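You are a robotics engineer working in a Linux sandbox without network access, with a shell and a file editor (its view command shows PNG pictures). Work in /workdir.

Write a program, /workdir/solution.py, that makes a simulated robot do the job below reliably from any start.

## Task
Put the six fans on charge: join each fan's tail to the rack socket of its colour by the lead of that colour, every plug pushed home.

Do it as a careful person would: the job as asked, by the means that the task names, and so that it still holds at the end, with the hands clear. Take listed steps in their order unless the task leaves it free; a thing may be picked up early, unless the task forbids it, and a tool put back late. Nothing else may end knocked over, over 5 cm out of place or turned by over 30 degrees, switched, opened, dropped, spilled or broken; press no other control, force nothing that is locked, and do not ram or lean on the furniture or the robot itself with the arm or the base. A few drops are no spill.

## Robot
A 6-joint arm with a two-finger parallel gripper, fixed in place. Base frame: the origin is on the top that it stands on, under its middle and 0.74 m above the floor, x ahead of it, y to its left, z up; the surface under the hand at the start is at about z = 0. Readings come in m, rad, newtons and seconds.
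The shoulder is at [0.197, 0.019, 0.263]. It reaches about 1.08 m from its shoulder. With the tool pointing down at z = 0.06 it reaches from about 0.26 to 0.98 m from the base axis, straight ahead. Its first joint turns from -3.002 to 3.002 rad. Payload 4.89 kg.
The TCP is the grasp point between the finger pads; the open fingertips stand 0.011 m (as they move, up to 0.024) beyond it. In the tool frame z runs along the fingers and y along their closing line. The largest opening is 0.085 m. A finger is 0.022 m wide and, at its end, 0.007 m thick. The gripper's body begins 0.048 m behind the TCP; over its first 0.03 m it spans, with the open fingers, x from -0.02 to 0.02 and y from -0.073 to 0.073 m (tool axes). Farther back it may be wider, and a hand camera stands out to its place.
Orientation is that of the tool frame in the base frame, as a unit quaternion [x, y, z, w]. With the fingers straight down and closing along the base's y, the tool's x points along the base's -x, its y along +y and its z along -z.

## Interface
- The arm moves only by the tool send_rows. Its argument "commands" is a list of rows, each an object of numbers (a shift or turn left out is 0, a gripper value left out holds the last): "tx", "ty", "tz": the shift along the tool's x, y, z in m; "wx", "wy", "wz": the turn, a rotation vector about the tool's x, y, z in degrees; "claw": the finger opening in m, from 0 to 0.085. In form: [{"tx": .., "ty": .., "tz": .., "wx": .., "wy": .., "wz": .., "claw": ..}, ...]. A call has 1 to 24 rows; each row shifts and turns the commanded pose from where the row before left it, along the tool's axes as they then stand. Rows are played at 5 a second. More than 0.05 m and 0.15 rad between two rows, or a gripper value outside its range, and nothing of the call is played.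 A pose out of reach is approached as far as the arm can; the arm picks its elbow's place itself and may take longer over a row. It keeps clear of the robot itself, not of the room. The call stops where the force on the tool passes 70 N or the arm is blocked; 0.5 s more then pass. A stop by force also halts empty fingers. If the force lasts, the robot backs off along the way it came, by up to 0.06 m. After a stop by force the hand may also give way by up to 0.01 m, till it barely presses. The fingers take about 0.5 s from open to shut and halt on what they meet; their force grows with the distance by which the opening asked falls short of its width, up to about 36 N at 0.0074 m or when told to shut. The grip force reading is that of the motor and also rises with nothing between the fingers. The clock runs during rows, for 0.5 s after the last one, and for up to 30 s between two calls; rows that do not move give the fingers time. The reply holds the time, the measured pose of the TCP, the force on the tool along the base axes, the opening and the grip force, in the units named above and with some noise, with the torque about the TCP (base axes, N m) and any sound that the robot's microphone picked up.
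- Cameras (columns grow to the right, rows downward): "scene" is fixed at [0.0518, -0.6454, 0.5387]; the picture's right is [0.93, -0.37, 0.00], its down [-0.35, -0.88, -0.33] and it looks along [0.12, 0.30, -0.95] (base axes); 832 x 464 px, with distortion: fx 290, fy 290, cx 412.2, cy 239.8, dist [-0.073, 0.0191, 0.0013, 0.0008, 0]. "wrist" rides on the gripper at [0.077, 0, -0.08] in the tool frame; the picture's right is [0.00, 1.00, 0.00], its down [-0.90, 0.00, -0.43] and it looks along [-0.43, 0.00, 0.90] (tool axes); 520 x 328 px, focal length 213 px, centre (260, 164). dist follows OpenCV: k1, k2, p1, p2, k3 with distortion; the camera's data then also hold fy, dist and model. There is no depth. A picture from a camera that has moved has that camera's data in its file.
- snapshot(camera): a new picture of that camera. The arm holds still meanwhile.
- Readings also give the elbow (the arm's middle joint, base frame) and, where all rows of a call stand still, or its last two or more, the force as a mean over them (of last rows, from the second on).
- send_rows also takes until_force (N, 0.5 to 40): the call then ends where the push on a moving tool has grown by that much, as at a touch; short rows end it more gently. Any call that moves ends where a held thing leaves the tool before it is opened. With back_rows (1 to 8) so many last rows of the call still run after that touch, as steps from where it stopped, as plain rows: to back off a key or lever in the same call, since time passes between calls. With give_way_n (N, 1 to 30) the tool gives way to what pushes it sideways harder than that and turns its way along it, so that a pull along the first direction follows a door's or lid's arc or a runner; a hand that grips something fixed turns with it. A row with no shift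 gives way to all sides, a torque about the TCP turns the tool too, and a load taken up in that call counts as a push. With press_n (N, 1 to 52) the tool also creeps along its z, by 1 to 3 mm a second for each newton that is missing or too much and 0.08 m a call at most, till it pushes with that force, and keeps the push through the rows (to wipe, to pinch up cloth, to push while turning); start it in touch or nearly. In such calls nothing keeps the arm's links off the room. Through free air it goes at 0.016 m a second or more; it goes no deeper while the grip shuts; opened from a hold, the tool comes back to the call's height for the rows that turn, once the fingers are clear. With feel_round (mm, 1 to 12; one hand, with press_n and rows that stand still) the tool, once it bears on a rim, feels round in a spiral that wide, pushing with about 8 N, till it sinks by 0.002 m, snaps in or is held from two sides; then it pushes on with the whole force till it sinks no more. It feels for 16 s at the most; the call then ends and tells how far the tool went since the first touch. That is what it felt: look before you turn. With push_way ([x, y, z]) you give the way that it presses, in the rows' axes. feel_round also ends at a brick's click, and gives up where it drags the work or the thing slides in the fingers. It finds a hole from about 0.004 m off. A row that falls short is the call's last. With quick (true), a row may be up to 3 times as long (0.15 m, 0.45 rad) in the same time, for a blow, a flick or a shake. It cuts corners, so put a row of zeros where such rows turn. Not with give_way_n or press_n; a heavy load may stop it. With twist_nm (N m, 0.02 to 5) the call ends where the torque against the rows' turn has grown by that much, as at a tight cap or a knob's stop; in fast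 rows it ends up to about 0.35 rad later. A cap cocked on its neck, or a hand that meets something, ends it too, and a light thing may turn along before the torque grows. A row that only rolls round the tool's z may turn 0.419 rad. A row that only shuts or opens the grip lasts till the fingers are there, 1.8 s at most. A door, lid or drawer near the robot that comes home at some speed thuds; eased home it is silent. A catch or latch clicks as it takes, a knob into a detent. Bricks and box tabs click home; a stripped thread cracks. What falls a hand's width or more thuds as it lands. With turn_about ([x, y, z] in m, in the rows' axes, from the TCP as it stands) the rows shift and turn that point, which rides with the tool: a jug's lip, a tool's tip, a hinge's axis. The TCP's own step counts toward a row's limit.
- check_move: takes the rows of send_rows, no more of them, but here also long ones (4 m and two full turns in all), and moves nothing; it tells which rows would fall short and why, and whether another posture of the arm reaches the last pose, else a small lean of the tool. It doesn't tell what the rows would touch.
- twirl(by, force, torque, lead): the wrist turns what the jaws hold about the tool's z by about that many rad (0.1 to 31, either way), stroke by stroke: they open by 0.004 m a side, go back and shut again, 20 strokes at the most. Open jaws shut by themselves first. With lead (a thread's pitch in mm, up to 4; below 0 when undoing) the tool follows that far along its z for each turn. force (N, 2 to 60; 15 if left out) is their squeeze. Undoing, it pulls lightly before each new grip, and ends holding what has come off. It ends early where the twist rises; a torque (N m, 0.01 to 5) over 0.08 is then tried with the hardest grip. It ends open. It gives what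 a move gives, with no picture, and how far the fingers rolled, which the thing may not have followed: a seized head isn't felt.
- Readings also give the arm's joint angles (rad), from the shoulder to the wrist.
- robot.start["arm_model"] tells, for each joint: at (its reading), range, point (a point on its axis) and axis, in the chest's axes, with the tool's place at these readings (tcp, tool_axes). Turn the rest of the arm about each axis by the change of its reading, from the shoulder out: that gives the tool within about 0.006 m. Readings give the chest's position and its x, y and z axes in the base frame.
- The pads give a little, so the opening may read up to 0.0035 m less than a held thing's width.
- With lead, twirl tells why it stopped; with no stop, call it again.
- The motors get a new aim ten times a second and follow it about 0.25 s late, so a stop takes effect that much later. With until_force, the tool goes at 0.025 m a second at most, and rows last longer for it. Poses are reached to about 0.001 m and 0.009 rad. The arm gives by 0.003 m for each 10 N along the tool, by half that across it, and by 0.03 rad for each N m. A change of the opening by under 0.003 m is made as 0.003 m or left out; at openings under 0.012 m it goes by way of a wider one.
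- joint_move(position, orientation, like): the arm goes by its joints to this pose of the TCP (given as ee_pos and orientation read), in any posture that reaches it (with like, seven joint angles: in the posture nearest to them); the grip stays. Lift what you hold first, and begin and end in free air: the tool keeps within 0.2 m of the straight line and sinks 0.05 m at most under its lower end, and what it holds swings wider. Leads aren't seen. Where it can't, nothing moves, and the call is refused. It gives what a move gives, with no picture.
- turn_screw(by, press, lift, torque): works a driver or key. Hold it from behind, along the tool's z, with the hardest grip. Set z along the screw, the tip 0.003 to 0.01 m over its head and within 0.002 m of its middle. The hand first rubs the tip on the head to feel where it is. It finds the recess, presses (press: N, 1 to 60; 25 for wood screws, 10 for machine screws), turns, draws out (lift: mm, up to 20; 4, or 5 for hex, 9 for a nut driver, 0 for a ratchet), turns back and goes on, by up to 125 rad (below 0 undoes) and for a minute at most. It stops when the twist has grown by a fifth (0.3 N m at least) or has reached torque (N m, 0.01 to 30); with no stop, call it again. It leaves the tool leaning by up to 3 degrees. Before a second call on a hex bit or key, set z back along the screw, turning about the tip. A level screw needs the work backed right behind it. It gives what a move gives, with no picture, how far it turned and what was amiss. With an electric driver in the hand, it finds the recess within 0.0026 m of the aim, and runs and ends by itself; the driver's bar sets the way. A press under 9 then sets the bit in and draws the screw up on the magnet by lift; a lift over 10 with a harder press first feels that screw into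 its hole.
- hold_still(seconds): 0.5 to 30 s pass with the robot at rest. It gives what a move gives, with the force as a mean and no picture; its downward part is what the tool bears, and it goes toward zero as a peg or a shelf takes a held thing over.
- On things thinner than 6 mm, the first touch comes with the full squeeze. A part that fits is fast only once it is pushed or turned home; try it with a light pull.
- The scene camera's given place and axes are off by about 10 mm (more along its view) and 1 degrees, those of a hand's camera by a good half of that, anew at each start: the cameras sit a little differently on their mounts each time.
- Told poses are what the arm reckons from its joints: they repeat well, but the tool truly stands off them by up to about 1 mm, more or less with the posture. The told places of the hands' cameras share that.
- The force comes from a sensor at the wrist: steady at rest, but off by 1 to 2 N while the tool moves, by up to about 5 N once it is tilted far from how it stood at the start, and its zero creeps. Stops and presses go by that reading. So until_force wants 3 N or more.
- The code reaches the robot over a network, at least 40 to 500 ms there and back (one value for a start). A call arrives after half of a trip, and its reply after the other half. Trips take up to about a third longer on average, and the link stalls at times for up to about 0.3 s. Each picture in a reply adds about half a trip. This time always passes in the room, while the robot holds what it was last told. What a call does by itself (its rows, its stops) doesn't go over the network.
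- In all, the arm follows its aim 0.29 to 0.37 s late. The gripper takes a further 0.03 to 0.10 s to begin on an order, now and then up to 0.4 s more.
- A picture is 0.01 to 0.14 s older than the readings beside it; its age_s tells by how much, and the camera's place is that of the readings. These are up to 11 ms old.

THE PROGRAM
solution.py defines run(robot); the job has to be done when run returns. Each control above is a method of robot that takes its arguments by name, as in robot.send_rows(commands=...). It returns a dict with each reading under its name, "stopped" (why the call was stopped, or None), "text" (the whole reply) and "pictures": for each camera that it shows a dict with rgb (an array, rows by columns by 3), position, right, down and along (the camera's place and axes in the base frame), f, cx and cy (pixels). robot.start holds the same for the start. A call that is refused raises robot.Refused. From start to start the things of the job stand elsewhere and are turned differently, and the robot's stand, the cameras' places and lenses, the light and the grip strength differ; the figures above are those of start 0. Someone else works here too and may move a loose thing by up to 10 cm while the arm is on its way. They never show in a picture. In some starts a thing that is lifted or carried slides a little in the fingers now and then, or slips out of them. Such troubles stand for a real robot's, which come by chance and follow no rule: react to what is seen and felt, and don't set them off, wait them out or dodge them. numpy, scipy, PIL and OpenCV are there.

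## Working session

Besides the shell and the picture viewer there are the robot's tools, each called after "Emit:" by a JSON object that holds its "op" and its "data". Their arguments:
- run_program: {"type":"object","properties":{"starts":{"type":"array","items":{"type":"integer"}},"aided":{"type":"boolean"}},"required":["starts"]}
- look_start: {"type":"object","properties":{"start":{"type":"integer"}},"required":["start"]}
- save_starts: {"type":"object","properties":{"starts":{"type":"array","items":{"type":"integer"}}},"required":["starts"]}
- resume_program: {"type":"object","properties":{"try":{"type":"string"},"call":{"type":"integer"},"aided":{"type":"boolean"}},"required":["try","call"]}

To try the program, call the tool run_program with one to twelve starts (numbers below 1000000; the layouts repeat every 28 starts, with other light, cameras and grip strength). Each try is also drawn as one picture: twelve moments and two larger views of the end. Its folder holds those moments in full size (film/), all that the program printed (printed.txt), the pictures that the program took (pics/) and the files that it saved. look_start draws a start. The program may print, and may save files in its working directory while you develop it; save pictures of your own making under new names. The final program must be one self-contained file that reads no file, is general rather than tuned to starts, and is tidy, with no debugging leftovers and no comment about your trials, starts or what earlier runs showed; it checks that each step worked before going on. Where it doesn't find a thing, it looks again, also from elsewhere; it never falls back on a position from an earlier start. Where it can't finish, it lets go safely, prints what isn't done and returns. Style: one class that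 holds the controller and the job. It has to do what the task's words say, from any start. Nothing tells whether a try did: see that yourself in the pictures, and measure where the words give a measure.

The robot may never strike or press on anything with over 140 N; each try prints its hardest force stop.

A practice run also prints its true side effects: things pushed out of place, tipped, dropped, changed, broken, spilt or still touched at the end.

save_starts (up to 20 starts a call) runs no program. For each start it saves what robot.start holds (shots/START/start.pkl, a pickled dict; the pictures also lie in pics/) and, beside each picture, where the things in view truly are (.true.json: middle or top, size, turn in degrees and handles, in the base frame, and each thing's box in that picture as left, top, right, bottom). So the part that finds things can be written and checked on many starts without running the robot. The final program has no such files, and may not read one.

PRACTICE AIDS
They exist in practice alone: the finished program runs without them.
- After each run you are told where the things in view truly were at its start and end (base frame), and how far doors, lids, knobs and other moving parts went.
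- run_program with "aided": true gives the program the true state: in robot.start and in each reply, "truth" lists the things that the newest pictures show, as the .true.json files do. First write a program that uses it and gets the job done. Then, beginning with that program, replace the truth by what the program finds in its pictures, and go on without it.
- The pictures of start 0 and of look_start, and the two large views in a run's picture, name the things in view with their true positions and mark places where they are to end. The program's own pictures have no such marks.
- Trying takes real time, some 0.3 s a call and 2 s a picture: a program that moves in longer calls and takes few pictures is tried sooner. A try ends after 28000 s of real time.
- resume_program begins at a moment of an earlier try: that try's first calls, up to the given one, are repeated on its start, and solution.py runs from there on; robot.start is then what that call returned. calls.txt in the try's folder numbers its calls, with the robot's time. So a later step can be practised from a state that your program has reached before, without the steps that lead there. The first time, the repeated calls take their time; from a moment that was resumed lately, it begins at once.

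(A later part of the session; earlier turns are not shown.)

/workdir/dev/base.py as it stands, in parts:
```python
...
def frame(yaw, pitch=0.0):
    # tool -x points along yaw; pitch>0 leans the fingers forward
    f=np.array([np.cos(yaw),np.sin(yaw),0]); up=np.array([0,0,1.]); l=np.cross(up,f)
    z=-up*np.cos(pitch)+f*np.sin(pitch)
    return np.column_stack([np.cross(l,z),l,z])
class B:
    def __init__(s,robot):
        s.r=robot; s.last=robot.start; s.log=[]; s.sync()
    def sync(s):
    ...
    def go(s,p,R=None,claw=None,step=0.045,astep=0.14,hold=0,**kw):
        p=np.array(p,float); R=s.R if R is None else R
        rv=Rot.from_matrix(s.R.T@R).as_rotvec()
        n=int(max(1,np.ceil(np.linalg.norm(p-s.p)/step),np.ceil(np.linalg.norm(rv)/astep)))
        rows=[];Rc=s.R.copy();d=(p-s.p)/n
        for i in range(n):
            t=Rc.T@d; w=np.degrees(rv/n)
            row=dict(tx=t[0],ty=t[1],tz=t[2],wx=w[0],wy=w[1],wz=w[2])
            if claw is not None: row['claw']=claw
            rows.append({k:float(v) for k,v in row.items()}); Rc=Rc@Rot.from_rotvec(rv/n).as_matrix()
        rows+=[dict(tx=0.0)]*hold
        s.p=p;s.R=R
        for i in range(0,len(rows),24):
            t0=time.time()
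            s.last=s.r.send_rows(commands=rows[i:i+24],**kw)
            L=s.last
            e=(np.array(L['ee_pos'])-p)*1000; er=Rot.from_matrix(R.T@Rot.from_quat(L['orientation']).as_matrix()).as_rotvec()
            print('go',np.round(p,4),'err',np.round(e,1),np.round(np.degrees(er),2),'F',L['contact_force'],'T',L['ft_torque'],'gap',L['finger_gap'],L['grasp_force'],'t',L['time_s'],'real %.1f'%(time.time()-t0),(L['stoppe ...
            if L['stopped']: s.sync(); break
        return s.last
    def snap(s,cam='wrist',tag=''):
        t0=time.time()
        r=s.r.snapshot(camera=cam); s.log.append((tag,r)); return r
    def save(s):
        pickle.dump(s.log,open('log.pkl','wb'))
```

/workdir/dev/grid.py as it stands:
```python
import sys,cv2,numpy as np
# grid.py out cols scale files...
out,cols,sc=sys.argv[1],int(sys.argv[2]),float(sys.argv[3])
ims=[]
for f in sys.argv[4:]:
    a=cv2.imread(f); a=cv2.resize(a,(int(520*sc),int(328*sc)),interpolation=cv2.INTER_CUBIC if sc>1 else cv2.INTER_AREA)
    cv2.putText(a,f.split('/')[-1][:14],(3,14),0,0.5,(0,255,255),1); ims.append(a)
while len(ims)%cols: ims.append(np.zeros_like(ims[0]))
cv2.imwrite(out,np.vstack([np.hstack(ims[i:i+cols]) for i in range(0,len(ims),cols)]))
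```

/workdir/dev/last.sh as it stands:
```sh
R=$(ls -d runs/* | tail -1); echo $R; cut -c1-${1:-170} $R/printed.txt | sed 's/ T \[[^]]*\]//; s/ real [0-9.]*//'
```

Emit:
{"op": "run_program", "data": {"starts": [0], "aided": true}}

```text
start 0: the program ran to its end; ended at 80 s after 57 calls; force stops 0; side effects: none; picture: runs/008_start0/film.png
truly, at the start (base frame, m): white lead middle [0.19, -0.413, 0.002]; small white plug middle [0.26, -0.376, 0.004], turned -81.0 degrees; large white plug middle [0.268, -0.428, 0.005], turned -81.0 degrees; pink lead middle [0.153, -0.26, 0.002]; small pink plug middle [0.228, -0.234, 0.004], turned -90.0 degrees; large pink plug middle [0.227, -0.287, 0.005], turned -90.0 degrees; green lead middle [0.174, -0.566, 0.002]; small green plug middle [0.253, -0.561, 0.004], turned -105.0 degrees; large green plug middle [0.239, -0.612, 0.005], turned -105.0 degrees; blue lead middle [0.185, -0.498, 0.002]; small blue plug middle [0.257, -0.467, 0.004], turned -86.0 degrees; large blue plug middle [0.261, -0.52, 0.005], turned -86.0 degrees; yellow lead middle [0.158, -0.871, 0.002]; small yellow plug middle [0.231, -0.841, 0.004], turned -86.0 degrees; large yellow plug middle [0.234, -0.894, 0.005], turned -86.0 degrees; purple lead middle [0.122, -0.734, 0.002]
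truly, at the end (base frame, m): white lead middle [0.201, -0.302, 0.008]; small white plug middle [0.206, -0.236, 0.004], turned -45.0 degrees; large white plug middle [0.297, -0.283, 0.025], turned -89.0 degrees; pink lead middle [-0.004, -0.677, 0.003]; small pink plug middle [0.012, -0.603, 0.004], turned -41.0 degrees; large pink plug middle [0.085, -0.651, 0.005], turned -63.0 degrees; green lead middle [0.174, -0.566, 0.002]; small green plug middle [0.253, -0.561, 0.004], turned -105.0 degrees; large green plug middle [0.239, -0.612, 0.005], turned -105.0 degrees; blue lead middle [0.185, -0.498, 0.002]; small blue plug middle [0.257, -0.467, 0.004], turned -86.0 degrees; large blue plug middle [0.261, -0.52, 0.005], turned -86.0 degrees; yellow lead middle [0.158, -0.871, 0.002]; small yellow plug middle [0.231, -0.841, 0.004], turned -86.0 degrees; large yellow plug middle [0.234, -0.894, 0.005], turned -86.0 degrees; purple lead middle [0.122, -0.734, 0.002]
 ] err [-1.1  0.7 35.5] [ 0.12 -0.8   0.13] F [-0.6, 0.2, 0.5] T [-0.04, -0.09, 0.01] gap 0.0 29.5 t 60.1 real 0.9  
go [ 0.2889 -0.2297  0.08  ] err [-0.7  0.9 35.2] [ 0.12 -0.8   0.13] F [-0.4, 0.9, 0.9] T [-0.14, -0.06, 0.01] gap 0.0 29.0 t 61.4 real 0.9  
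go [ 0.2909 -0.2296  0.08  ] err [-0.8 -0.1 35.5] [ 0.12 -0.8   0.13] F [-0.2, 0.5, 0.7] T [-0.09, -0.03, 0.01] gap 0.0 29.2 t 62.8 real 0.9  
go [ 0.2929 -0.2296  0.08  ] err [-1.6  0.5 35.5] [ 0.12 -0.8   0.13] F [-0.4, 0.7, 0.8] T [-0.11, -0.05, 0.01] gap 0.0 28.0 t 64.1 real 1.1  
go [ 0.2949 -0.2296  0.08  ] err [-1.3  0.8 36.2] [ 0.12 -0.8   0.13] F [-0.8, 0.8, 0.6] T [-0.11, -0.12, 0.01] gap 0.0 28.6 t 65.5 real 0.9  
go [ 0.2969 -0.2296  0.08  ] err [-1.1  1.1 36.2] [ 0.12 -0.8   0.13] F [-0.9, 0.4, 0.6] T [-0.07, -0.13, 0.01] gap 0.0 29.0 t 66.9 real 0.9  
go [ 0.2989 -0.2296  0.08  ] err [-1.2  0.2 36.3] [ 0.12 -0.8   0.13] F [-0.1, 1.0, 1.0] T [-0.15, -0.01, 0.01] gap 0.0 28.8 t 68.3 real 0.9  
go [ 0.3009 -0.2295  0.08  ] err [-1.   0.4 36.3] [ 0.12 -0.8   0.13] F [-1.0, 0.2, 1.8] T [-0.03, -0.14, 0.0] gap 0.0 28.8 t 69.7 real 1.2  
go [ 0.3029 -0.2295  0.08  ] err [-0.7  0.6 36.4] [ 0.12 -0.8   0.13] F [-0.4, 0.5, 0.8] T [-0.08, -0.06, -0.01] gap 0.0 29.3 t 71.2 real 0.9  
go [ 0.3049 -0.2295  0.08  ] err [-0.6  0.8 36. ] [ 0.12 -0.8   0.13] F [-0.5, 0.4, 0.8] T [-0.07, -0.06, 0.01] gap 0.0 29.2 t 72.5 real 0.9  
go [ 0.3069 -0.2295  0.08  ] err [-0.7 -0.  36.4] [ 0.12 -0.8   0.13] F [-0.7, 0.9, 0.7] T [-0.14, -0.1, 0.01] gap 0.0 29.5 t 73.9 real 0.9  
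go [ 0.3089 -0.2294  0.08  ] err [-0.7  0.3 35.9] [ 0.12 -0.8   0.13] F [-0.7, 0.3, 0.8] T [-0.05, -0.09, 0.01] gap 0.0 28.7 t 75.4 real 1.2  
    white lead [0.201, -0.302, 0.008] [[0.158, -0.308, 0.002], [0.181, -0.337, 0.004], [0.276, -0.283, 0.024], [0.194, -0.249, 0.004]]
    small white plug [0.206, -0.236, 0.004] -45.0 90 [0.0, 0.008]
    large white plug [0.297, -0.283, 0.025] -89.0 93 [0.02, 0.031]
go [ 0.3082 -0.2291  0.1159] err [0. 0. 0.] [0. 0. 0.] F [-0.9, 0.3, 1.0] T [-0.06, -0.13, 0.0] gap 0.0268 0.0 t 77.5 real 0.9  
go [ 0.3082 -0.2291  0.1559] err [-0.2  0.5 -0.1] [ 0.12 -0.11 -0.  ] F [-0.4, 0.8, 0.2] T [-0.11, -0.05, -0.01] gap 0.0268 0.0 t 78.8 real 0.6  
    white lead [0.201, -0.302, 0.008] [[0.158, -0.308, 0.002], [0.181, -0.337, 0.004], [0.276, -0.283, 0.024], [0.194, -0.249, 0.004]]
    small white plug [0.206, -0.236, 0.004] -45.0 90 [0.0, 0.008]
    large white plug [0.297, -0.283, 0.025] -89.0 93 [0.02, 0.031]
```

```bash
cd /workdir; bash dev/last.sh 200; R=$(ls -d runs/* | tail -1); cd $R/pics; python3 ../../../dev/grid.py ../../../dev/a.png 4 0.9 $(ls *.png | tail -n +3)
```

```text
runs/008_start0
go [ 0.221 -0.287  0.12 ] err [-0.2  0.  -0.3] [ 0.11 -0.11  0.  ] F [-0.4, 0.0, 0.0] gap 0.032 0.0 t 2.2  
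go [ 0.221  -0.287   0.0245] err [ 0.1  0.3 -0.3] [-0.11  0.    0.  ] F [0.1, 0.1, 0.9] gap 0.032 0.1 t 3.8  
go [ 0.221  -0.287   0.0245] err [0.1 0.6 0. ] [-0.11  0.   -0.11] F [0.2, 1.1, 0.7] gap 0.0179 36.1 t 5.4  
go [ 0.221 -0.287  0.24 ] err [ 0.6  0.9 -0.5] [-0.11  0.    0.  ] F [-0.5, 0.0, 0.2] gap 0.0179 36.4 t 7.3  
    pink lead [0.145, -0.296, 0.142] [[0.125, -0.309, 0.132], [0.205, -0.286, 0.22], [0.205, -0.286, 0.22], [0.129, -0.279, 0.039]]
    small pink plug [0.128, -0.277, 0.02] 56.0 6 [0.0, 0.041]
    large pink plug [0.227, -0.286, 0.22] -90.0 90 [0.215, 0.224]
go [ 0.221 -0.287  0.28 ] err [-0.2 -0.3 -0.6] [-0.11  0.    0.  ] F [0.1, 1.0, -0.1] gap 0.0179 35.5 t 9.0  
    pink lead [0.161, -0.289, 0.172] [[0.145, -0.294, 0.146], [0.144, -0.3, 0.171], [0.205, -0.287, 0.26], [0.205, -0.287, 0.26]]
    small pink plug [0.169, -0.265, 0.049] 48.0 13 [0.028, 0.071]
    large pink plug [0.227, -0.287, 0.26] -90.0 90 [0.255, 0.264]
go [ 0.08 -0.6   0.28] err [-0.3  0.5 -0.5] [0. 0. 0.] F [0.1, 0.6, 0.1] gap 0.0179 36.1 t 13.2  
    pink lead [0.017, -0.611, 0.17] [[0.01, -0.602, 0.062], [0.004, -0.624, 0.162], [0.064, -0.6, 0.259], [0.064, -0.6, 0.259]]
    small pink plug [0.011, -0.601, 0.043] 61.0 3 [0.023, 0.064]
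    large pink plug [0.085, -0.6, 0.26] -90.0 92 [0.254, 0.265]
go [ 0.08 -0.6   0.28] err [-0.3  0.5 -0.5] [0. 0. 0.] F [-0.1, 0.6, 0.2] gap 0.0179 35.4 t 15.9  
    pink lead [0.019, -0.606, 0.169] [[0.016, -0.588, 0.062], [0.006, -0.618, 0.164], [0.064, -0.6, 0.259], [0.064, -0.6, 0.259]]
    small pink plug [0.018, -0.586, 0.044] 59.0 8 [0.023, 0.065]
    large pink plug [0.085, -0.6, 0.26] -90.0 92 [0.254, 0.265]
go [ 0.08 -0.63  0.2 ] err [ 0.1  0.9 -0.5] [0. 0. 0.] F [0.3, 0.9, 0.6] gap 0.0179 36.1 t 17.9  
    pink lead [0.002, -0.638, 0.115] [[-0.026, -0.648, 0.091], [-0.025, -0.658, 0.114], [0.064, -0.629, 0.179], [0.006, -0.6, 0.032]]
    small pink plug [0.013, -0.591, 0.018] 41.0 39 [-0.002, 0.038]
    large pink plug [0.086, -0.629, 0.18] -90.0 92 [0.175, 0.185]
go [ 0.08   -0.65    0.0255] err [ 0.   1.3 -0.1] [0. 0. 0.] F [-0.1, 0.0, 1.1] gap 0.0179 36.3 t 20.1  
    pink lead [-0.004, -0.669, 0.003] [[-0.045, -0.684, 0.002], [-0.021, -0.706, 0.002], [0.064, -0.649, 0.005], [-0.001, -0.616, 0.005]]
    small pink plug [0.011, -0.602, 0.005] -40.0 90 [0.0, 0.01]
    large pink plug [0.086, -0.649, 0.006] -90.0 92 [0.0, 0.011]
go [ 0.08   -0.65    0.0255] err [-0.5  0.2 -0.1] [0. 0. 0.] F [0.4, 0.9, 0.8] gap 0.032 0.0 t 23.1  
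go [ 0.08   -0.65    0.1055] err [-0.3  0.5  0.2] [0.11 0.   0.  ] F [-0.4, -0.1, 0.6] gap 0.032 0.1 t 24.5  
    pink lead [-0.004, -0.677, 0.003] [[-0.045, -0.688, 0.002], [-0.002, -0.713, 0.002], [0.065, -0.661, 0.006], [0.0, -0.616, 0.004]]
    small pink plug [0.012, -0.603, 0.004] -41.0 90 [0.0, 0.008]
    large pink plug [0.085, -0.651, 0.005] -63.0 88 [0.0, 0.011]
go [ 0.2621 -0.4289  0.12  ] err [-0.1  0.6  0.6] [-0.11 -0.12  0.17] F [-0.2, 0.1, 0.5] gap 0.032 0.1 t 27.6  
go [ 0.2621 -0.4289  0.0245] err [0.2 0.7 0.1] [-0.33 -0.14  0.17] F [-0.1, 0.1, 1.4] gap 0.032 0.1 t 29.2  
go [ 0.2621 -0.4289  0.0245] err [0.1 0.6 0.4] [-0.22 -0.13  0.17] F [-0.1, -0.2, 1.5] gap 0.0179 35.8 t 30.8  
go [ 0.2421 -0.4289  0.27  ] err [0.1 0.5 0.6] [-0.22 -0.13  0.17] F [0.2, -0.3, 0.0] gap 0.0179 36.2 t 33.0  
go [ 0.261  -0.238   0.2705] err [-0.2 -0.1 -0.6] [0.23 0.12 0.01] F [0.1, 0.6, 1.0] gap 0.0179 35.8 t 35.5  
    white lead [0.205, -0.242, 0.16] [[0.19, -0.249, 0.138], [0.19, -0.253, 0.162], [0.245, -0.239, 0.25], [0.245, -0.239, 0.25]]
    small white plug [0.214, -0.225, 0.035] 47.0 10 [0.013, 0.056]
    large white plug [0.267, -0.238, 0.25] -89.0 90 [0.245, 0.254]
go [ 0.2613 -0.263   0.1755] err [ 0.3  0.2 -0.2] [0.34 0.12 0.01] F [-0.2, 0.2, 1.1] gap 0.0179 36.1 t 37.7  
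    white lead [0.175, -0.274, 0.108] [[0.138, -0.279, 0.091], [0.141, -0.287, 0.115], [0.246, -0.263, 0.155], [0.246, -0.263, 0.155]]
    small white plug [0.2, -0.253, 0.017] 27.0 43 [-0.002, 0.037]
    large white plug [0.267, -0.263, 0.155] -89.0 90 [0.15, 0.159]
go [ 0.2755 -0.2828  0.0455] err [-0.1 -0.2 -0.1] [0.34 0.12 0.01] F [-0.3, 0.8, 1.2] gap 0.0179 36.4 t 39.8  
    white lead [0.187, -0.308, 0.011] [[0.143, -0.318, 0.002], [0.165, -0.344, 0.008], [0.26, -0.283, 0.025], [0.183, -0.263, 0.007]]
    small white plug [0.198, -0.253, 0.007] -57.0 90 [0.0, 0.014]
    large white plug [0.281, -0.283, 0.025] -89.0 90 [0.02, 0.03]
go [ 0.3065 -0.2825  0.0455] err [-14.3  -0.3  -0.2] [-0.01  0.92  0.13] F [-2.1, 0.1, -0.3] gap 0.0179 35.7 t 44.2 stopped in row 16: t snap
dict_keys(['stopped', 'text', 'time_s', 'ee_pos', 'orientation', 'contact_force', 'ft_torque', 'finger_gap', 'grasp_force', 'joint angles', 'elbow', "joints allow a turn about the tool's z of", 'chest
go [ 0.2922 -0.2828  0.0453] err [ 0.  -0.3  0.1] [ 0.01 -1.03  0.  ] F [-0.2, 0.5, 0.6] gap 0.032 0.1 t 45.8  
go [ 0.2722 -0.2428  0.1153] err [-1.1  0.4 -0.3] [ 0.12 -1.15  0.  ] F [-0.1, 0.4, 0.6] gap 0.032 0.2 t 47.3  
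    white lead [0.201, -0.302, 0.008] [[0.158, -0.308, 0.002], [0.181, -0.337, 0.004], [0.276, -0.283, 0.024], [0.194, -0.249, 0.004]]
    small white plug [0.206, -0.236, 0.004] -45.0 90 [0.0, 0.008]
    large white plug [0.297, -0.283, 0.025] -89.0 93 [0.02, 0.031]
go [ 0.2032 -0.2388  0.12  ] err [-1.1  0.1 -1.5] [ 0.67 -0.72  0.08] F [0.3, 0.4, 0.9] gap 0.0268 0.2 t 50.0  
go [ 0.2032 -0.2388  0.0245] err [-0.7  0.3 34.7] [ 0.62 -0.61  0.23] F [-0.4, 0.4, 2.0] gap 0.0268 0.0 t 51.4  
go [ 0.2032 -0.2388  0.0245] err [-0.7  0.3 34.7] [ 0.73 -0.57 -0.28] F [-0.4, 0.1, 1.6] gap 0.0 29.0 t 53.0  
    white lead [0.201, -0.302, 0.008] [[0.158, -0.308, 0.002], [0.181, -0.337, 0.004], [0.276, -0.283, 0.024], [0.194, -0.249, 0.004]]
    small white plug [0.206, -0.236, 0.004] -45.0 90 [0.0, 0.008]
    large white plug [0.297, -0.283, 0.025] -89.0 93 [0.02, 0.031]
go [ 0.1982 -0.2388  0.06  ] err [-0.5  0.4 34.3] [ 0.77 -0.67 -0.28] F [-0.4, 0.9, 0.3] gap 0.0 29.3 t 54.7  
go [ 0.2789 -0.2298  0.08  ] err [-1.2  0.4 35.6] [ 0.12 -0.69 -0.33] F [-0.8, 0.1, 1.1] gap 0.0 29.4 t 56.8  
    white lead [0.201, -0.302, 0.008] [[0.158, -0.308, 0.002], [0.181, -0.337, 0.004], [0.276, -0.283, 0.024], [0.194, -0.249, 0.004]]
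    small white plug [0.206, -0.236, 0.004] -45.0 90 [0.0, 0.008]
    large white plug [0.297, -0.283, 0.025] -89.0 93 [0.02, 0.031]
go [ 0.2849 -0.2297  0.08  ] err [-1.3  0.4 35.3] [ 0.12 -0.8   0.13] F [-0.4, 0.3, 0.6] gap 0.0 29.1 t 58.7  
go [ 0.2869 -0.2297  0.08  ] err [-1.1  0.7 35.5] [ 0.12 -0.8   0.13] F [-0.6, 0.2, 0.5] gap 0.0 29.5 t 60.1  
go [ 0.2889 -0.2297  0.08  ] err [-0.7  0.9 35.2] [ 0.12 -0.8   0.13] F [-0.4, 0.9, 0.9] gap 0.0 29.0 t 61.4  
go [ 0.2909 -0.2296  0.08  ] err [-0.8 -0.1 35.5] [ 0.12 -0.8   0.13] F [-0.2, 0.5, 0.7] gap 0.0 29.2 t 62.8  
go [ 0.2929 -0.2296  0.08  ] err [-1.6  0.5 35.5] [ 0.12 -0.8   0.13] F [-0.4, 0.7, 0.8] gap 0.0 28.0 t 64.1  
go [ 0.2949 -0.2296  0.08  ] err [-1.3  0.8 36.2] [ 0.12 -0.8   0.13] F [-0.8, 0.8, 0.6] gap 0.0 28.6 t 65.5  
go [ 0.2969 -0.2296  0.08  ] err [-1.1  1.1 36.2] [ 0.12 -0.8   0.13] F [-0.9, 0.4, 0.6] gap 0.0 29.0 t 66.9  
go [ 0.2989 -0.2296  0.08  ] err [-1.2  0.2 36.3] [ 0.12 -0.8   0.13] F [-0.1, 1.0, 1.0] gap 0.0 28.8 t 68.3  
go [ 0.3009 -0.2295  0.08  ] err [-1.   0.4 36.3] [ 0.12 -0.8   0.13] F [-1.0, 0.2, 1.8] gap 0.0 28.8 t 69.7  
go [ 0.3029 -0.2295  0.08  ] err [-0.7  0.6 36.4] [ 0.12 -0.8   0.13] F [-0.4, 0.5, 0.8] gap 0.0 29.3 t 71.2  
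go [ 0.3049 -0.2295  0.08  ] err [-0.6  0.8 36. ] [ 0.12 -0.8   0.13] F [-0.5, 0.4, 0.8] gap 0.0 29.2 t 72.5  
go [ 0.3069 -0.2295  0.08  ] err [-0.7 -0.  36.4] [ 0.12 -0.8   0.13] F [-0.7, 0.9, 0.7] gap 0.0 29.5 t 73.9  
go [ 0.3089 -0.2294  0.08  ] err [-0.7  0.3 35.9] [ 0.12 -0.8   0.13] F [-0.7, 0.3, 0.8] gap 0.0 28.7 t 75.4  
    white lead [0.201, -0.302, 0.008] [[0.158, -0.308, 0.002], [0.181, -0.337, 0.004], [0.276, -0.283, 0.024], [0.194, -0.249, 0.004]]
    small white plug [0.206, -0.236, 0.004] -45.0 90 [0.0, 0.008]
    large white plug [0.297, -0.283, 0.025] -89.0 93 [0.02, 0.031]
go [ 0.3082 -0.2291  0.1159] err [0. 0. 0.] [0. 0. 0.] F [-0.9, 0.3, 1.0] gap 0.0268 0.0 t 77.5  
go [ 0.3082 -0.2291  0.1559] err [-0.2  0.5 -0.1] [ 0.12 -0.11 -0.  ] F [-0.4, 0.8, 0.2] gap 0.0268 0.0 t 78.8  
    white lead [0.201, -0.302, 0.008] [[0.158, -0.308, 0.002], [0.181, -0.337, 0.004], [0.276, -0.283, 0.024], [0.194, -0.249, 0.004]]
    small white plug [0.206, -0.236, 0.004] -45.0 90 [0.0, 0.008]
    large white plug [0.297, -0.283, 0.025] -89.0 93 [0.02, 0.031]
```

View /workdir/dev/a.png

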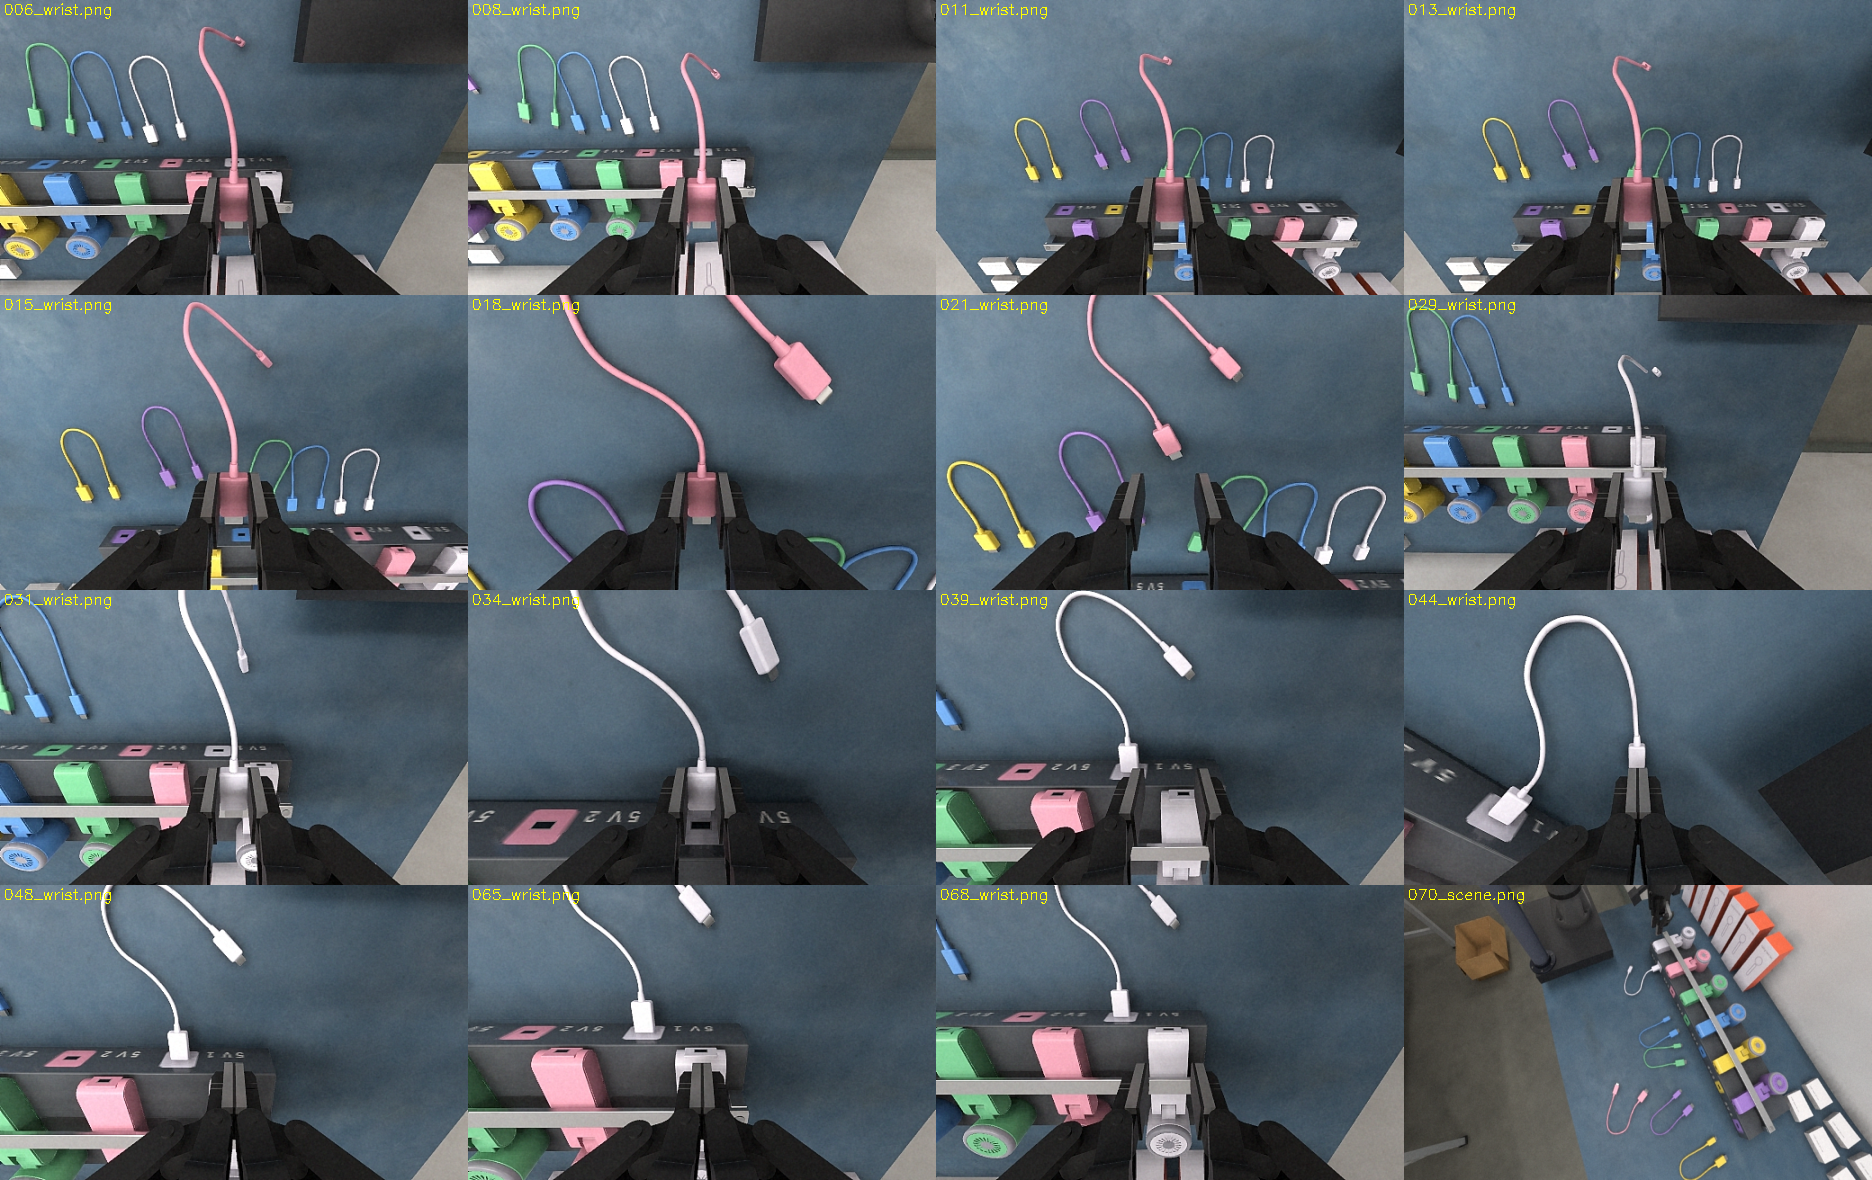

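```bash
cd /workdir
cat dev/base.py > solution.py; cat >> solution.py <<'E'
def chk(b,path):
    p,R=b.p,b.R;rows=[]
    for q,S in path:
        q=np.array(q,float)
        t=R.T@(q-p);w=np.degrees(Rot.from_matrix(R.T@S).as_rotvec())
        rows.append({k:float(v) for k,v in zip(('tx','ty','tz','wx','wy','wz'),np.r_[t,w])});p,R=q,S
    t0=time.time()
    r=b.r.check_move(commands=rows)
    return r,time.time()-t0
def run(robot):
    b=B(robot)
    b.go([0.22,-0.35,0.2],frame(0),claw=0.03)
    first=True
    for x,y,a in [(0.203,-0.239,45),(0.203,-0.239,0),(0.203,-0.239,-45),(0.28,-0.22,0),(0.24,-0.22,30),(0.22,-0.2,0),(0.2,-0.29,45),(0.15,-0.29,0),(0.1,-0.35,0),(0.24,-0.98,0),(0.24,-1.02,0)]:
        S=frame(np.radians(a))
        r,t=chk(b,[((x,y,0.15),S),((x,y,0.024),S)])
        if first: print({k:v for k,v in r.items() if k not in('truth',)}); first=False
        print(x,y,a,'%.1f'%t,r['text'][:400])
    b.go([0.2,-0.35,0.2],frame(-1.57,0.5)); b.go([0.2,-0.35,0.2],frame(0)); b.go([0.1,-0.35,0.2],frame(1.57,0.4)); b.snap()
    b.go([0.0,-0.45,0.35],frame(0)); b.snap()
    b.save()
E
```

```text
(no output)
```

Emit:
{"op": "run_program", "data": {"starts": [0]}}

```text
start 0: the program ran to its end; ended at 19 s after 18 calls; force stops 0; side effects: none; picture: runs/009_start0/film.png
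truly, at the start (base frame, m): white lead middle [0.19, -0.413, 0.002]; small white plug middle [0.26, -0.376, 0.004], turned -81.0 degrees; large white plug middle [0.268, -0.428, 0.005], turned -81.0 degrees; pink lead middle [0.153, -0.26, 0.002]; small pink plug middle [0.228, -0.234, 0.004], turned -90.0 degrees; large pink plug middle [0.227, -0.287, 0.005], turned -90.0 degrees; green lead middle [0.174, -0.566, 0.002]; small green plug middle [0.253, -0.561, 0.004], turned -105.0 degrees; large green plug middle [0.239, -0.612, 0.005], turned -105.0 degrees; blue lead middle [0.185, -0.498, 0.002]; small blue plug middle [0.257, -0.467, 0.004], turned -86.0 degrees; large blue plug middle [0.261, -0.52, 0.005], turned -86.0 degrees; yellow lead middle [0.158, -0.871, 0.002]; small yellow plug middle [0.231, -0.841, 0.004], turned -86.0 degrees; large yellow plug middle [0.234, -0.894, 0.005], turned -86.0 degrees; purple lead middle [0.122, -0.734, 0.002]
truly, at the end (base frame, m): white lead middle [0.19, -0.413, 0.002]; small white plug middle [0.26, -0.376, 0.004], turned -81.0 degrees; large white plug middle [0.268, -0.428, 0.005], turned -81.0 degrees; pink lead middle [0.153, -0.26, 0.002]; small pink plug middle [0.228, -0.234, 0.004], turned -90.0 degrees; large pink plug middle [0.227, -0.287, 0.005], turned -90.0 degrees; green lead middle [0.174, -0.566, 0.002]; small green plug middle [0.253, -0.561, 0.004], turned -105.0 degrees; large green plug middle [0.239, -0.612, 0.005], turned -105.0 degrees; blue lead middle [0.185, -0.498, 0.002]; small blue plug middle [0.257, -0.467, 0.004], turned -86.0 degrees; large blue plug middle [0.261, -0.52, 0.005], turned -86.0 degrees; yellow lead middle [0.158, -0.871, 0.002]; small yellow plug middle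 [0.231, -0.841, 0.004], turned -86.0 degrees; large yellow plug middle [0.234, -0.894, 0.005], turned -86.0 degrees; purple lead middle [0.122, -0.734, 0.002]
the arm would meet the robot's body; short by 0.029 m and 0.0 rad; no clear posture reaches the last pose from here; it does with the tool turned by [0.0, 0.262, 0.0] rad about the base axes)", 'would fall short': "row 2 (row 2: the arm would meet the robot's body; short by 0.029 m and 0.0 rad; no clear posture reaches the last pose from here; it does with the tool turned by [0.0, 0.262, 0.0] rad about the base axes)", 'pictures': {}}
0.203 -0.239 45 0.2 would fall short: row 2 (row 2: the arm would meet the robot's body; short by 0.029 m and 0.0 rad; no clear posture reaches the last pose from here; it does with the tool turned by [0.0, 0.262, 0.0] rad about the base axes)
0.203 -0.239 0 0.2 would fall short: row 2 (row 2: the arm would meet the robot's body; short by 0.029 m and 0.0 rad; no clear posture reaches the last pose from here; it does with the tool turned by [0.0, 0.262, 0.0] rad about the base axes)
0.203 -0.239 -45 0.2 would fall short: row 2 (row 2: the arm would meet the robot's body; short by 0.029 m and 0.0 rad; no clear posture reaches the last pose from here; it does with the tool turned by [0.0, 0.262, 0.0] rad about the base axes)
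0.28 -0.22 0 0.2 every row is in reach
0.24 -0.22 30 0.2 every row is in reach
0.22 -0.2 0 0.3 would fall short: row 2 (row 2: the arm would meet the robot's body; short by 0.093 m and 0.0 rad; no clear posture reaches the last pose from here; it does with the tool turned by [0.0, 0.262, 0.0] rad about the base axes)
0.2 -0.29 45 0.3 every row is in reach
0.15 -0.29 0 0.2 every row is in reach
0.1 -0.35 0 0.2 every row is in reach
0.24 -0.98 0 0.5 would fall short: row 1, 2 (row 1: joint 3 at its end (1 is at the shoulder); short by 0.081 m and 0.0 rad; no clear posture reaches the last pose from here)
0.24 -1.02 0 0.3 would fall short: row 1, 2 (row 1: joint 3 at its end (1 is at the shoulder); short by 0.121 m and 0.0 rad; no clear posture reaches the last pose from here)
go [ 0.2  -0.35  0.2 ] err [0.6 0.3 0. ] [0.1  0.06 0.02] F [-0.3, 1.8, 2.4] T [-0.06, -0.02, 0.04] gap 0.03 0.1 t 9.3 real 1.9  
go [ 0.2  -0.35  0.2 ] err [0.2 0.1 0. ] [ 0.   -0.23 -0.11] F [-0.1, 0.8, 0.8] T [-0.12, -0.02, 0.01] gap 0.03 0.0 t 12.8 real 1.9  
go [ 0.1  -0.35  0.2 ] err [19.  -0.5  0.1] [ 2.64  3.01 15.51] F [0.9, -0.8, -0.4] T [0.13, 0.09, 0.04] gap 0.03 0.1 t 16.0 real 2.0  
go [ 0.   -0.45  0.35] err [ 82.1  79.  -98.3] [ -9.3   -9.07 -44.74] F [-0.2, -0.4, 0.0] T [0.06, -0.03, -0.02] gap 0.03 0.0 t 18.5 real 1.2
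```

```bash
cd /workdir
sed -i "s/^            print('go'/            if not s.quiet: print('go'/; s/s.r=robot;/s.quiet=True; s.r=robot;/" dev/base.py
cat >> dev/base.py <<'E'
def show(r,n):
    for x in r['truth']:
        if n in x['name'] and 'lead' not in x['name']: print('   ',x['name'],*[x[k] for k in ('centre','yaw','tilt','foot_top_z','corners') if k in x])
def get(r,n):
    for x in r['truth']:
        if n==x['name']: return np.array(x['centre']),np.radians(x['yaw']+90)
def F(a): return np.array([np.cos(a),np.sin(a),0])
def grab(b,c,a,op=0.032,back=0.006):
    c=np.array([c[0],c[1],0])-back*F(a)
    b.go(c+[0,0,0.12],frame(a),claw=op)
    b.go(c+[0,0,0.0245])
    b.go(b.p,claw=0.0,hold=1)
    return c
E
cat dev/base.py > solution.py; cat >> solution.py <<'E'
def probe(b,h,f,l,reach,offs):
    for dy,dz in offs:
        q=h+dy*1e-3*l+[0,0,dz*1e-3]
        r0=b.go(q-(reach+0.004)*f,frame(np.radians(0.7)),hold=1)
        r=b.go(q-(reach-0.006)*f,step=0.002,until_force=7)
        e0=(np.array(r0['ee_pos'])-h)*1e3;e=(np.array(r['ee_pos'])-h)*1e3
        print('probe',dy,dz,'start y,z %.1f %.1f'%(e0@l,e0[2]),'depth %.1f y %.1f z %.1f'%(e@f+reach*1e3,e@l,e[2]),r['contact_force'],bool(r['stopped']),r.get('heard'))
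        b.go(b.p-0.008*f)
def run(robot):
    b=B(robot)
    c=grab(b,[0.227,-0.287],0)
    b.go(c+[0,0,0.27]); b.go([0.14,-0.52,0.27]); b.go([0.12,-0.54,0.25]);b.go([0.08,-0.58,0.16]); b.go([0.08,-0.58,0.0255])
    b.go(b.p,claw=0.032,hold=1)
    b.go(b.p+[0,0,0.08]);show(b.snap(),'pink')
    c=grab(b,[0.268,-0.428],np.radians(9)); zg=b.last['ee_pos'][2]; print('zg',zg)
    b.go(c+[-0.02,0,0.27])
    a=np.radians(0.7);f=F(a);l=F(a+np.pi/2)
    h=np.array([0.3115,-0.2824,0])
    b.go(h+0.015*f+0.045*l+[0,0,0.27],frame(a),hold=3); show(b.snap(),'white')
    b.go(h+0.015*f+0.045*l+[0,0,0.24])
    b.go(h-0.035*f+0.0*l+[0,0,0.16]); show(b.snap(),'white')
    h[2]=0.026+zg-0.0045
    b.go(h-0.04*f); show(b.snap(),'white')
    probe(b,h,f,l,0.0295,[(0,0),(0,1),(0,2),(0,3),(0,-1),(0,-2),(0,-3),(1.5,0),(2.5,0),(-1.5,0),(-2.5,0)])
    b.go(h-0.035*f); show(b.snap(),'white')
    r=b.go(h-0.005*f,step=0.002,until_force=34); print(r.get('heard'))
    b.go(b.p,claw=0.032,hold=1)
    b.go(b.p+[-0.02,0.04,0.07]); r=b.snap(); show(r,'white')
    c,a2=get(r,'small white plug')
    c=grab(b,c,a2,0.027,0.004); zg=b.last['ee_pos'][2]; print('zg',zg,b.last['finger_gap']); show(b.snap(),'white')
    h=h+0.053*l; h[2]=0.060+zg-0.004
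    b.go(c+[-0.005,0,0.06])
    b.go(h-0.035*f,frame(a)); show(b.snap(),'white')
    probe(b,h,f,l,0.024,[(0,0),(0,1),(0,2),(0,3),(0,-1),(0,-2),(0,-3),(1.5,0),(2.5,0),(-1.5,0),(-2.5,0)])
    b.go(h-0.028*f); show(b.snap(),'white'); b.quiet=False
    for d in np.arange(0.022,0.0,-0.002):
        r=b.go(h-d*f,hold=1)
        if r['contact_force'][0]<-30: break
    show(b.snap(),'white'); b.quiet=True
    b.go(b.last['ee_pos'])
    b.go(b.p,claw=0.027,hold=1)
    b.go(b.p+[0,0,0.04]); show(b.snap(),'white')
    b.snap('scene')
    b.save()
E
```

```text
(no output)
```

Emit:
{"op": "run_program", "data": {"starts": [0], "aided": true}}

```text
start 0: the program ran to its end; ended at 173 s after 117 calls; force stops 0; side effects: none; picture: runs/010_start0/film.png
truly, at the start (base frame, m): white lead middle [0.19, -0.413, 0.002]; small white plug middle [0.26, -0.376, 0.004], turned -81.0 degrees; large white plug middle [0.268, -0.428, 0.005], turned -81.0 degrees; pink lead middle [0.153, -0.26, 0.002]; small pink plug middle [0.228, -0.234, 0.004], turned -90.0 degrees; large pink plug middle [0.227, -0.287, 0.005], turned -90.0 degrees; green lead middle [0.174, -0.566, 0.002]; small green plug middle [0.253, -0.561, 0.004], turned -105.0 degrees; large green plug middle [0.239, -0.612, 0.005], turned -105.0 degrees; blue lead middle [0.185, -0.498, 0.002]; small blue plug middle [0.257, -0.467, 0.004], turned -86.0 degrees; large blue plug middle [0.261, -0.52, 0.005], turned -86.0 degrees; yellow lead middle [0.158, -0.871, 0.002]; small yellow plug middle [0.231, -0.841, 0.004], turned -86.0 degrees; large yellow plug middle [0.234, -0.894, 0.005], turned -86.0 degrees; purple lead middle [0.122, -0.734, 0.002]
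truly, at the end (base frame, m): white lead middle [0.226, -0.253, 0.026]; small white plug middle [0.298, -0.23, 0.059], turned -89.0 degrees; large white plug middle [0.298, -0.283, 0.026], turned -89.0 degrees; pink lead middle [0.0, -0.583, 0.002]; small pink plug middle [0.052, -0.528, 0.004], turned -66.0 degrees; large pink plug middle [0.085, -0.582, 0.005], turned -74.0 degrees; green lead middle [0.174, -0.566, 0.002]; small green plug middle [0.253, -0.561, 0.004], turned -105.0 degrees; large green plug middle [0.239, -0.612, 0.005], turned -105.0 degrees; blue lead middle [0.185, -0.498, 0.002]; small blue plug middle [0.257, -0.467, 0.004], turned -86.0 degrees; large blue plug middle [0.261, -0.52, 0.005], turned -86.0 degrees; yellow lead middle [0.158, -0.871, 0.002]; small yellow plug middle [0.231, -0.841, 0.004], turned -86.0 degrees; large yellow plug middle [0.234, -0.894, 0.005], turned -86.0 degrees; purple lead middle [0.122, -0.734, 0.002]
-89.0 91 [0.021, 0.031]
probe 0 0 start y,z -1.0 0.0 depth -0.8 y -0.7 z 0.1 [-1.7, 1.9, 6.1] True None
probe 0 1 start y,z -0.7 0.5 depth 1.2 y -0.5 z 0.2 [-4.1, 4.3, 6.8] True None
probe 0 2 start y,z 1.0 2.4 depth 0.4 y 1.2 z 2.9 [-1.1, 0.2, 0.7] True None
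probe 0 3 start y,z -0.5 2.1 depth 0.4 y -0.3 z 2.2 [-1.1, 0.9, 1.2] True None
probe 0 -1 start y,z 0.3 -1.0 depth 1.3 y -0.0 z -1.1 [-4.6, 4.4, 13.9] True None
probe 0 -2 start y,z 0.5 -1.5 depth 2.1 y -0.1 z -1.5 [-2.1, 4.5, 13.1] True None
probe 0 -3 start y,z 0.7 -3.0 depth -0.7 y 0.7 z -2.2 [-0.7, 0.5, -0.7] True None
probe 1.5 0 start y,z 1.7 -0.5 depth 1.3 y 0.7 z -1.4 [0.0, -2.1, -2.6] True None
probe 2.5 0 start y,z 2.3 1.0 depth 0.8 y 2.5 z 1.0 [-0.7, 0.1, 0.6] True None
probe -1.5 0 start y,z -1.0 -0.2 depth -0.1 y -0.7 z -0.7 [-1.0, 1.3, -4.1] True None
probe -2.5 0 start y,z -2.9 0.7 depth 0.7 y -2.4 z 0.0 [-1.8, 0.8, 1.0] True None
    small white plug [0.287, -0.23, 0.059] -89.0 96 [0.053, 0.066]
    large white plug [0.298, -0.283, 0.026] -89.0 90 [0.022, 0.031]
go [ 0.2889 -0.2297  0.0805] err [-0.1 -0.5 -0.7] [0.11 0.34 0.  ] F [-5.8, 5.0, 12.4] T [-0.06, -0.15, 0.1] gap 0.0127 36.2 t 157.0 real 2.1  
go [ 0.2909 -0.2296  0.0805] err [-1.6 -0.6  0.5] [0.11 0.34 0.  ] F [-4.6, 0.0, -2.9] T [0.02, 0.16, 0.0] gap 0.0127 36.0 t 158.4 real 2.8  
go [ 0.2929 -0.2296  0.0805] err [-1.9 -0.5  0.1] [-0.    0.46  0.  ] F [-7.7, -1.3, 3.4] T [-0.04, 0.07, -0.01] gap 0.0127 35.3 t 159.7 real 2.8  
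go [ 0.2949 -0.2296  0.0805] err [-3.  -0.4 -0.8] [-0.01  0.69  0.  ] F [-11.6, 1.0, 7.6] T [-0.03, 0.07, -0.01] gap 0.0127 36.0 t 161.1 real 2.8  
go [ 0.2969 -0.2296  0.0805] err [-2.7 -0.2 -1.1] [-0.01  0.8   0.  ] F [-11.1, -0.8, 0.1] T [-0.08, 0.16, -0.01] gap 0.0127 35.4 t 162.5 real 2.4  snap
go [ 0.2989 -0.2296  0.0805] err [-4.2 -0.2 -1. ] [-0.01  0.92  0.  ] F [-13.8, -0.1, 0.5] T [-0.08, 0.23, -0.01] gap 0.0127 35.7 t 163.9 real 1.8  
go [ 0.3009 -0.2295  0.0805] err [-5.8 -0.3 -0.6] [-0.01  1.37  0.12] F [-21.5, -0.9, 1.2] T [-0.03, 0.55, -0.03] gap 0.0127 35.6 t 165.2 real 1.8  
go [ 0.3029 -0.2295  0.0805] err [-7.6 -0.3 -0.4] [-0.02  1.95  0.23] F [-30.4, -1.9, 1.9] T [-0.01, 0.67, 0.05] gap 0.0127 35.5 t 166.7 real 1.9  
    small white plug [0.298, -0.23, 0.059] -89.0 95 [0.053, 0.065]
    large white plug [0.298, -0.283, 0.026] -89.0 90 [0.022, 0.031]
    small white plug [0.298, -0.23, 0.059] -89.0 96 [0.053, 0.065]
    large white plug [0.298, -0.283, 0.026] -89.0 90 [0.022, 0.031]
```

```bash
cd /workdir; bash dev/last.sh 200 | head -48; R=$(ls -d runs/* | tail -1); cd $R/pics; python3 ../../../dev/grid.py ../../../dev/a.png 4 0.75 $(ls *.png | tail -n 12)
```

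```text
runs/010_start0
    small pink plug [0.052, -0.528, 0.004] -66.0 90 [0.0, 0.008]
    large pink plug [0.085, -0.582, 0.005] -74.0 88 [0.0, 0.01]
zg 0.024
    small white plug [0.254, -0.252, 0.035] 68.0 2 [0.015, 0.056]
    large white plug [0.332, -0.238, 0.25] -89.0 90 [0.245, 0.255]
    small white plug [0.247, -0.238, 0.013] 9.0 62 [-0.003, 0.028]
    large white plug [0.284, -0.283, 0.139] -89.0 90 [0.135, 0.144]
    small white plug [0.245, -0.243, 0.007] -71.0 90 [0.0, 0.014]
    large white plug [0.278, -0.282, 0.025] -89.0 90 [0.021, 0.03]
probe 0 0 start y,z 0.1 -0.3 depth -0.3 y 0.5 z -0.5 [-4.1, 2.6, 12.4] True None
probe 0 1 start y,z -0.6 1.1 depth 0.3 y -0.1 z -0.1 [-2.8, 3.5, 9.5] True None
probe 0 2 start y,z -0.6 3.4 depth -0.5 y -0.2 z 3.2 [-1.9, 0.6, 0.5] True None
probe 0 3 start y,z 0.2 2.9 depth -0.4 y -0.0 z 2.7 [-1.8, 0.5, 1.4] True None
probe 0 -1 start y,z 0.5 -0.4 depth -0.5 y 0.4 z -0.2 [-1.3, 0.9, 3.2] True None
probe 0 -2 start y,z -0.6 -2.7 depth -0.5 y 0.4 z -2.5 [-1.1, 0.1, 1.1] True None
probe 0 -3 start y,z -0.3 -2.9 depth -0.4 y -0.5 z -2.9 [-0.9, 0.3, 1.6] True None
probe 1.5 0 start y,z 1.1 -0.1 depth -0.5 y 2.0 z -0.2 [-1.0, 0.2, 1.1] True None
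probe 2.5 0 start y,z 1.8 -0.4 depth -0.3 y 2.0 z -0.3 [-1.2, 0.3, 0.3] True None
probe -1.5 0 start y,z -1.7 0.5 depth 0.4 y -1.1 z 0.4 [-0.3, -1.1, -6.1] True None
probe -2.5 0 start y,z -3.0 -0.0 depth -0.3 y -2.8 z -0.3 [-1.8, 0.5, 0.5] True None
    small white plug [0.248, -0.241, 0.004] -84.0 90 [0.0, 0.008]
    large white plug [0.283, -0.283, 0.027] -89.0 92 [0.021, 0.032]
snap
    small white plug [0.251, -0.238, 0.004] -85.0 90 [0.0, 0.008]
    large white plug [0.298, -0.283, 0.026] -89.0 91 [0.021, 0.031]
zg 0.0245 0.0127
    small white plug [0.251, -0.238, 0.004] -85.0 90 [0.0, 0.008]
    large white plug [0.298, -0.283, 0.026] -89.0 91 [0.021, 0.031]
    small white plug [0.28, -0.231, 0.06] -89.0 90 [0.056, 0.064]
    large white plug [0.298, -0.283, 0.026] -89.0 91 [0.021, 0.031]
probe 0 0 start y,z -1.0 0.0 depth -0.8 y -0.7 z 0.1 [-1.7, 1.9, 6.1] True None
probe 0 1 start y,z -0.7 0.5 depth 1.2 y -0.5 z 0.2 [-4.1, 4.3, 6.8] True None
probe 0 2 start y,z 1.0 2.4 depth 0.4 y 1.2 z 2.9 [-1.1, 0.2, 0.7] True None
probe 0 3 start y,z -0.5 2.1 depth 0.4 y -0.3 z 2.2 [-1.1, 0.9, 1.2] True None
probe 0 -1 start y,z 0.3 -1.0 depth 1.3 y -0.0 z -1.1 [-4.6, 4.4, 13.9] True None
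probe 0 -2 start y,z 0.5 -1.5 depth 2.1 y -0.1 z -1.5 [-2.1, 4.5, 13.1] True None
probe 0 -3 start y,z 0.7 -3.0 depth -0.7 y 0.7 z -2.2 [-0.7, 0.5, -0.7] True None
probe 1.5 0 start y,z 1.7 -0.5 depth 1.3 y 0.7 z -1.4 [0.0, -2.1, -2.6] True None
probe 2.5 0 start y,z 2.3 1.0 depth 0.8 y 2.5 z 1.0 [-0.7, 0.1, 0.6] True None
probe -1.5 0 start y,z -1.0 -0.2 depth -0.1 y -0.7 z -0.7 [-1.0, 1.3, -4.1] True None
probe -2.5 0 start y,z -2.9 0.7 depth 0.7 y -2.4 z 0.0 [-1.8, 0.8, 1.0] True None
    small white plug [0.287, -0.23, 0.059] -89.0 96 [0.053, 0.066]
    large white plug [0.298, -0.283, 0.026] -89.0 90 [0.022, 0.031]
go [ 0.2889 -0.2297  0.0805] err [-0.1 -0.5 -0.7] [0.11 0.34 0.  ] F [-5.8, 5.0, 12.4] gap 0.0127 36.2 t 157.0  
go [ 0.2909 -0.2296  0.0805] err [-1.6 -0.6  0.5] [0.11 0.34 0.  ] F [-4.6, 0.0, -2.9] gap 0.0127 36.0 t 158.4  
go [ 0.2929 -0.2296  0.0805] err [-1.9 -0.5  0.1] [-0.    0.46  0.  ] F [-7.7, -1.3, 3.4] gap 0.0127 35.3 t 159.7  
go [ 0.2949 -0.2296  0.0805] err [-3.  -0.4 -0.8] [-0.01  0.69  0.  ] F [-11.6, 1.0, 7.6] gap 0.0127 36.0 t 161.1  
```

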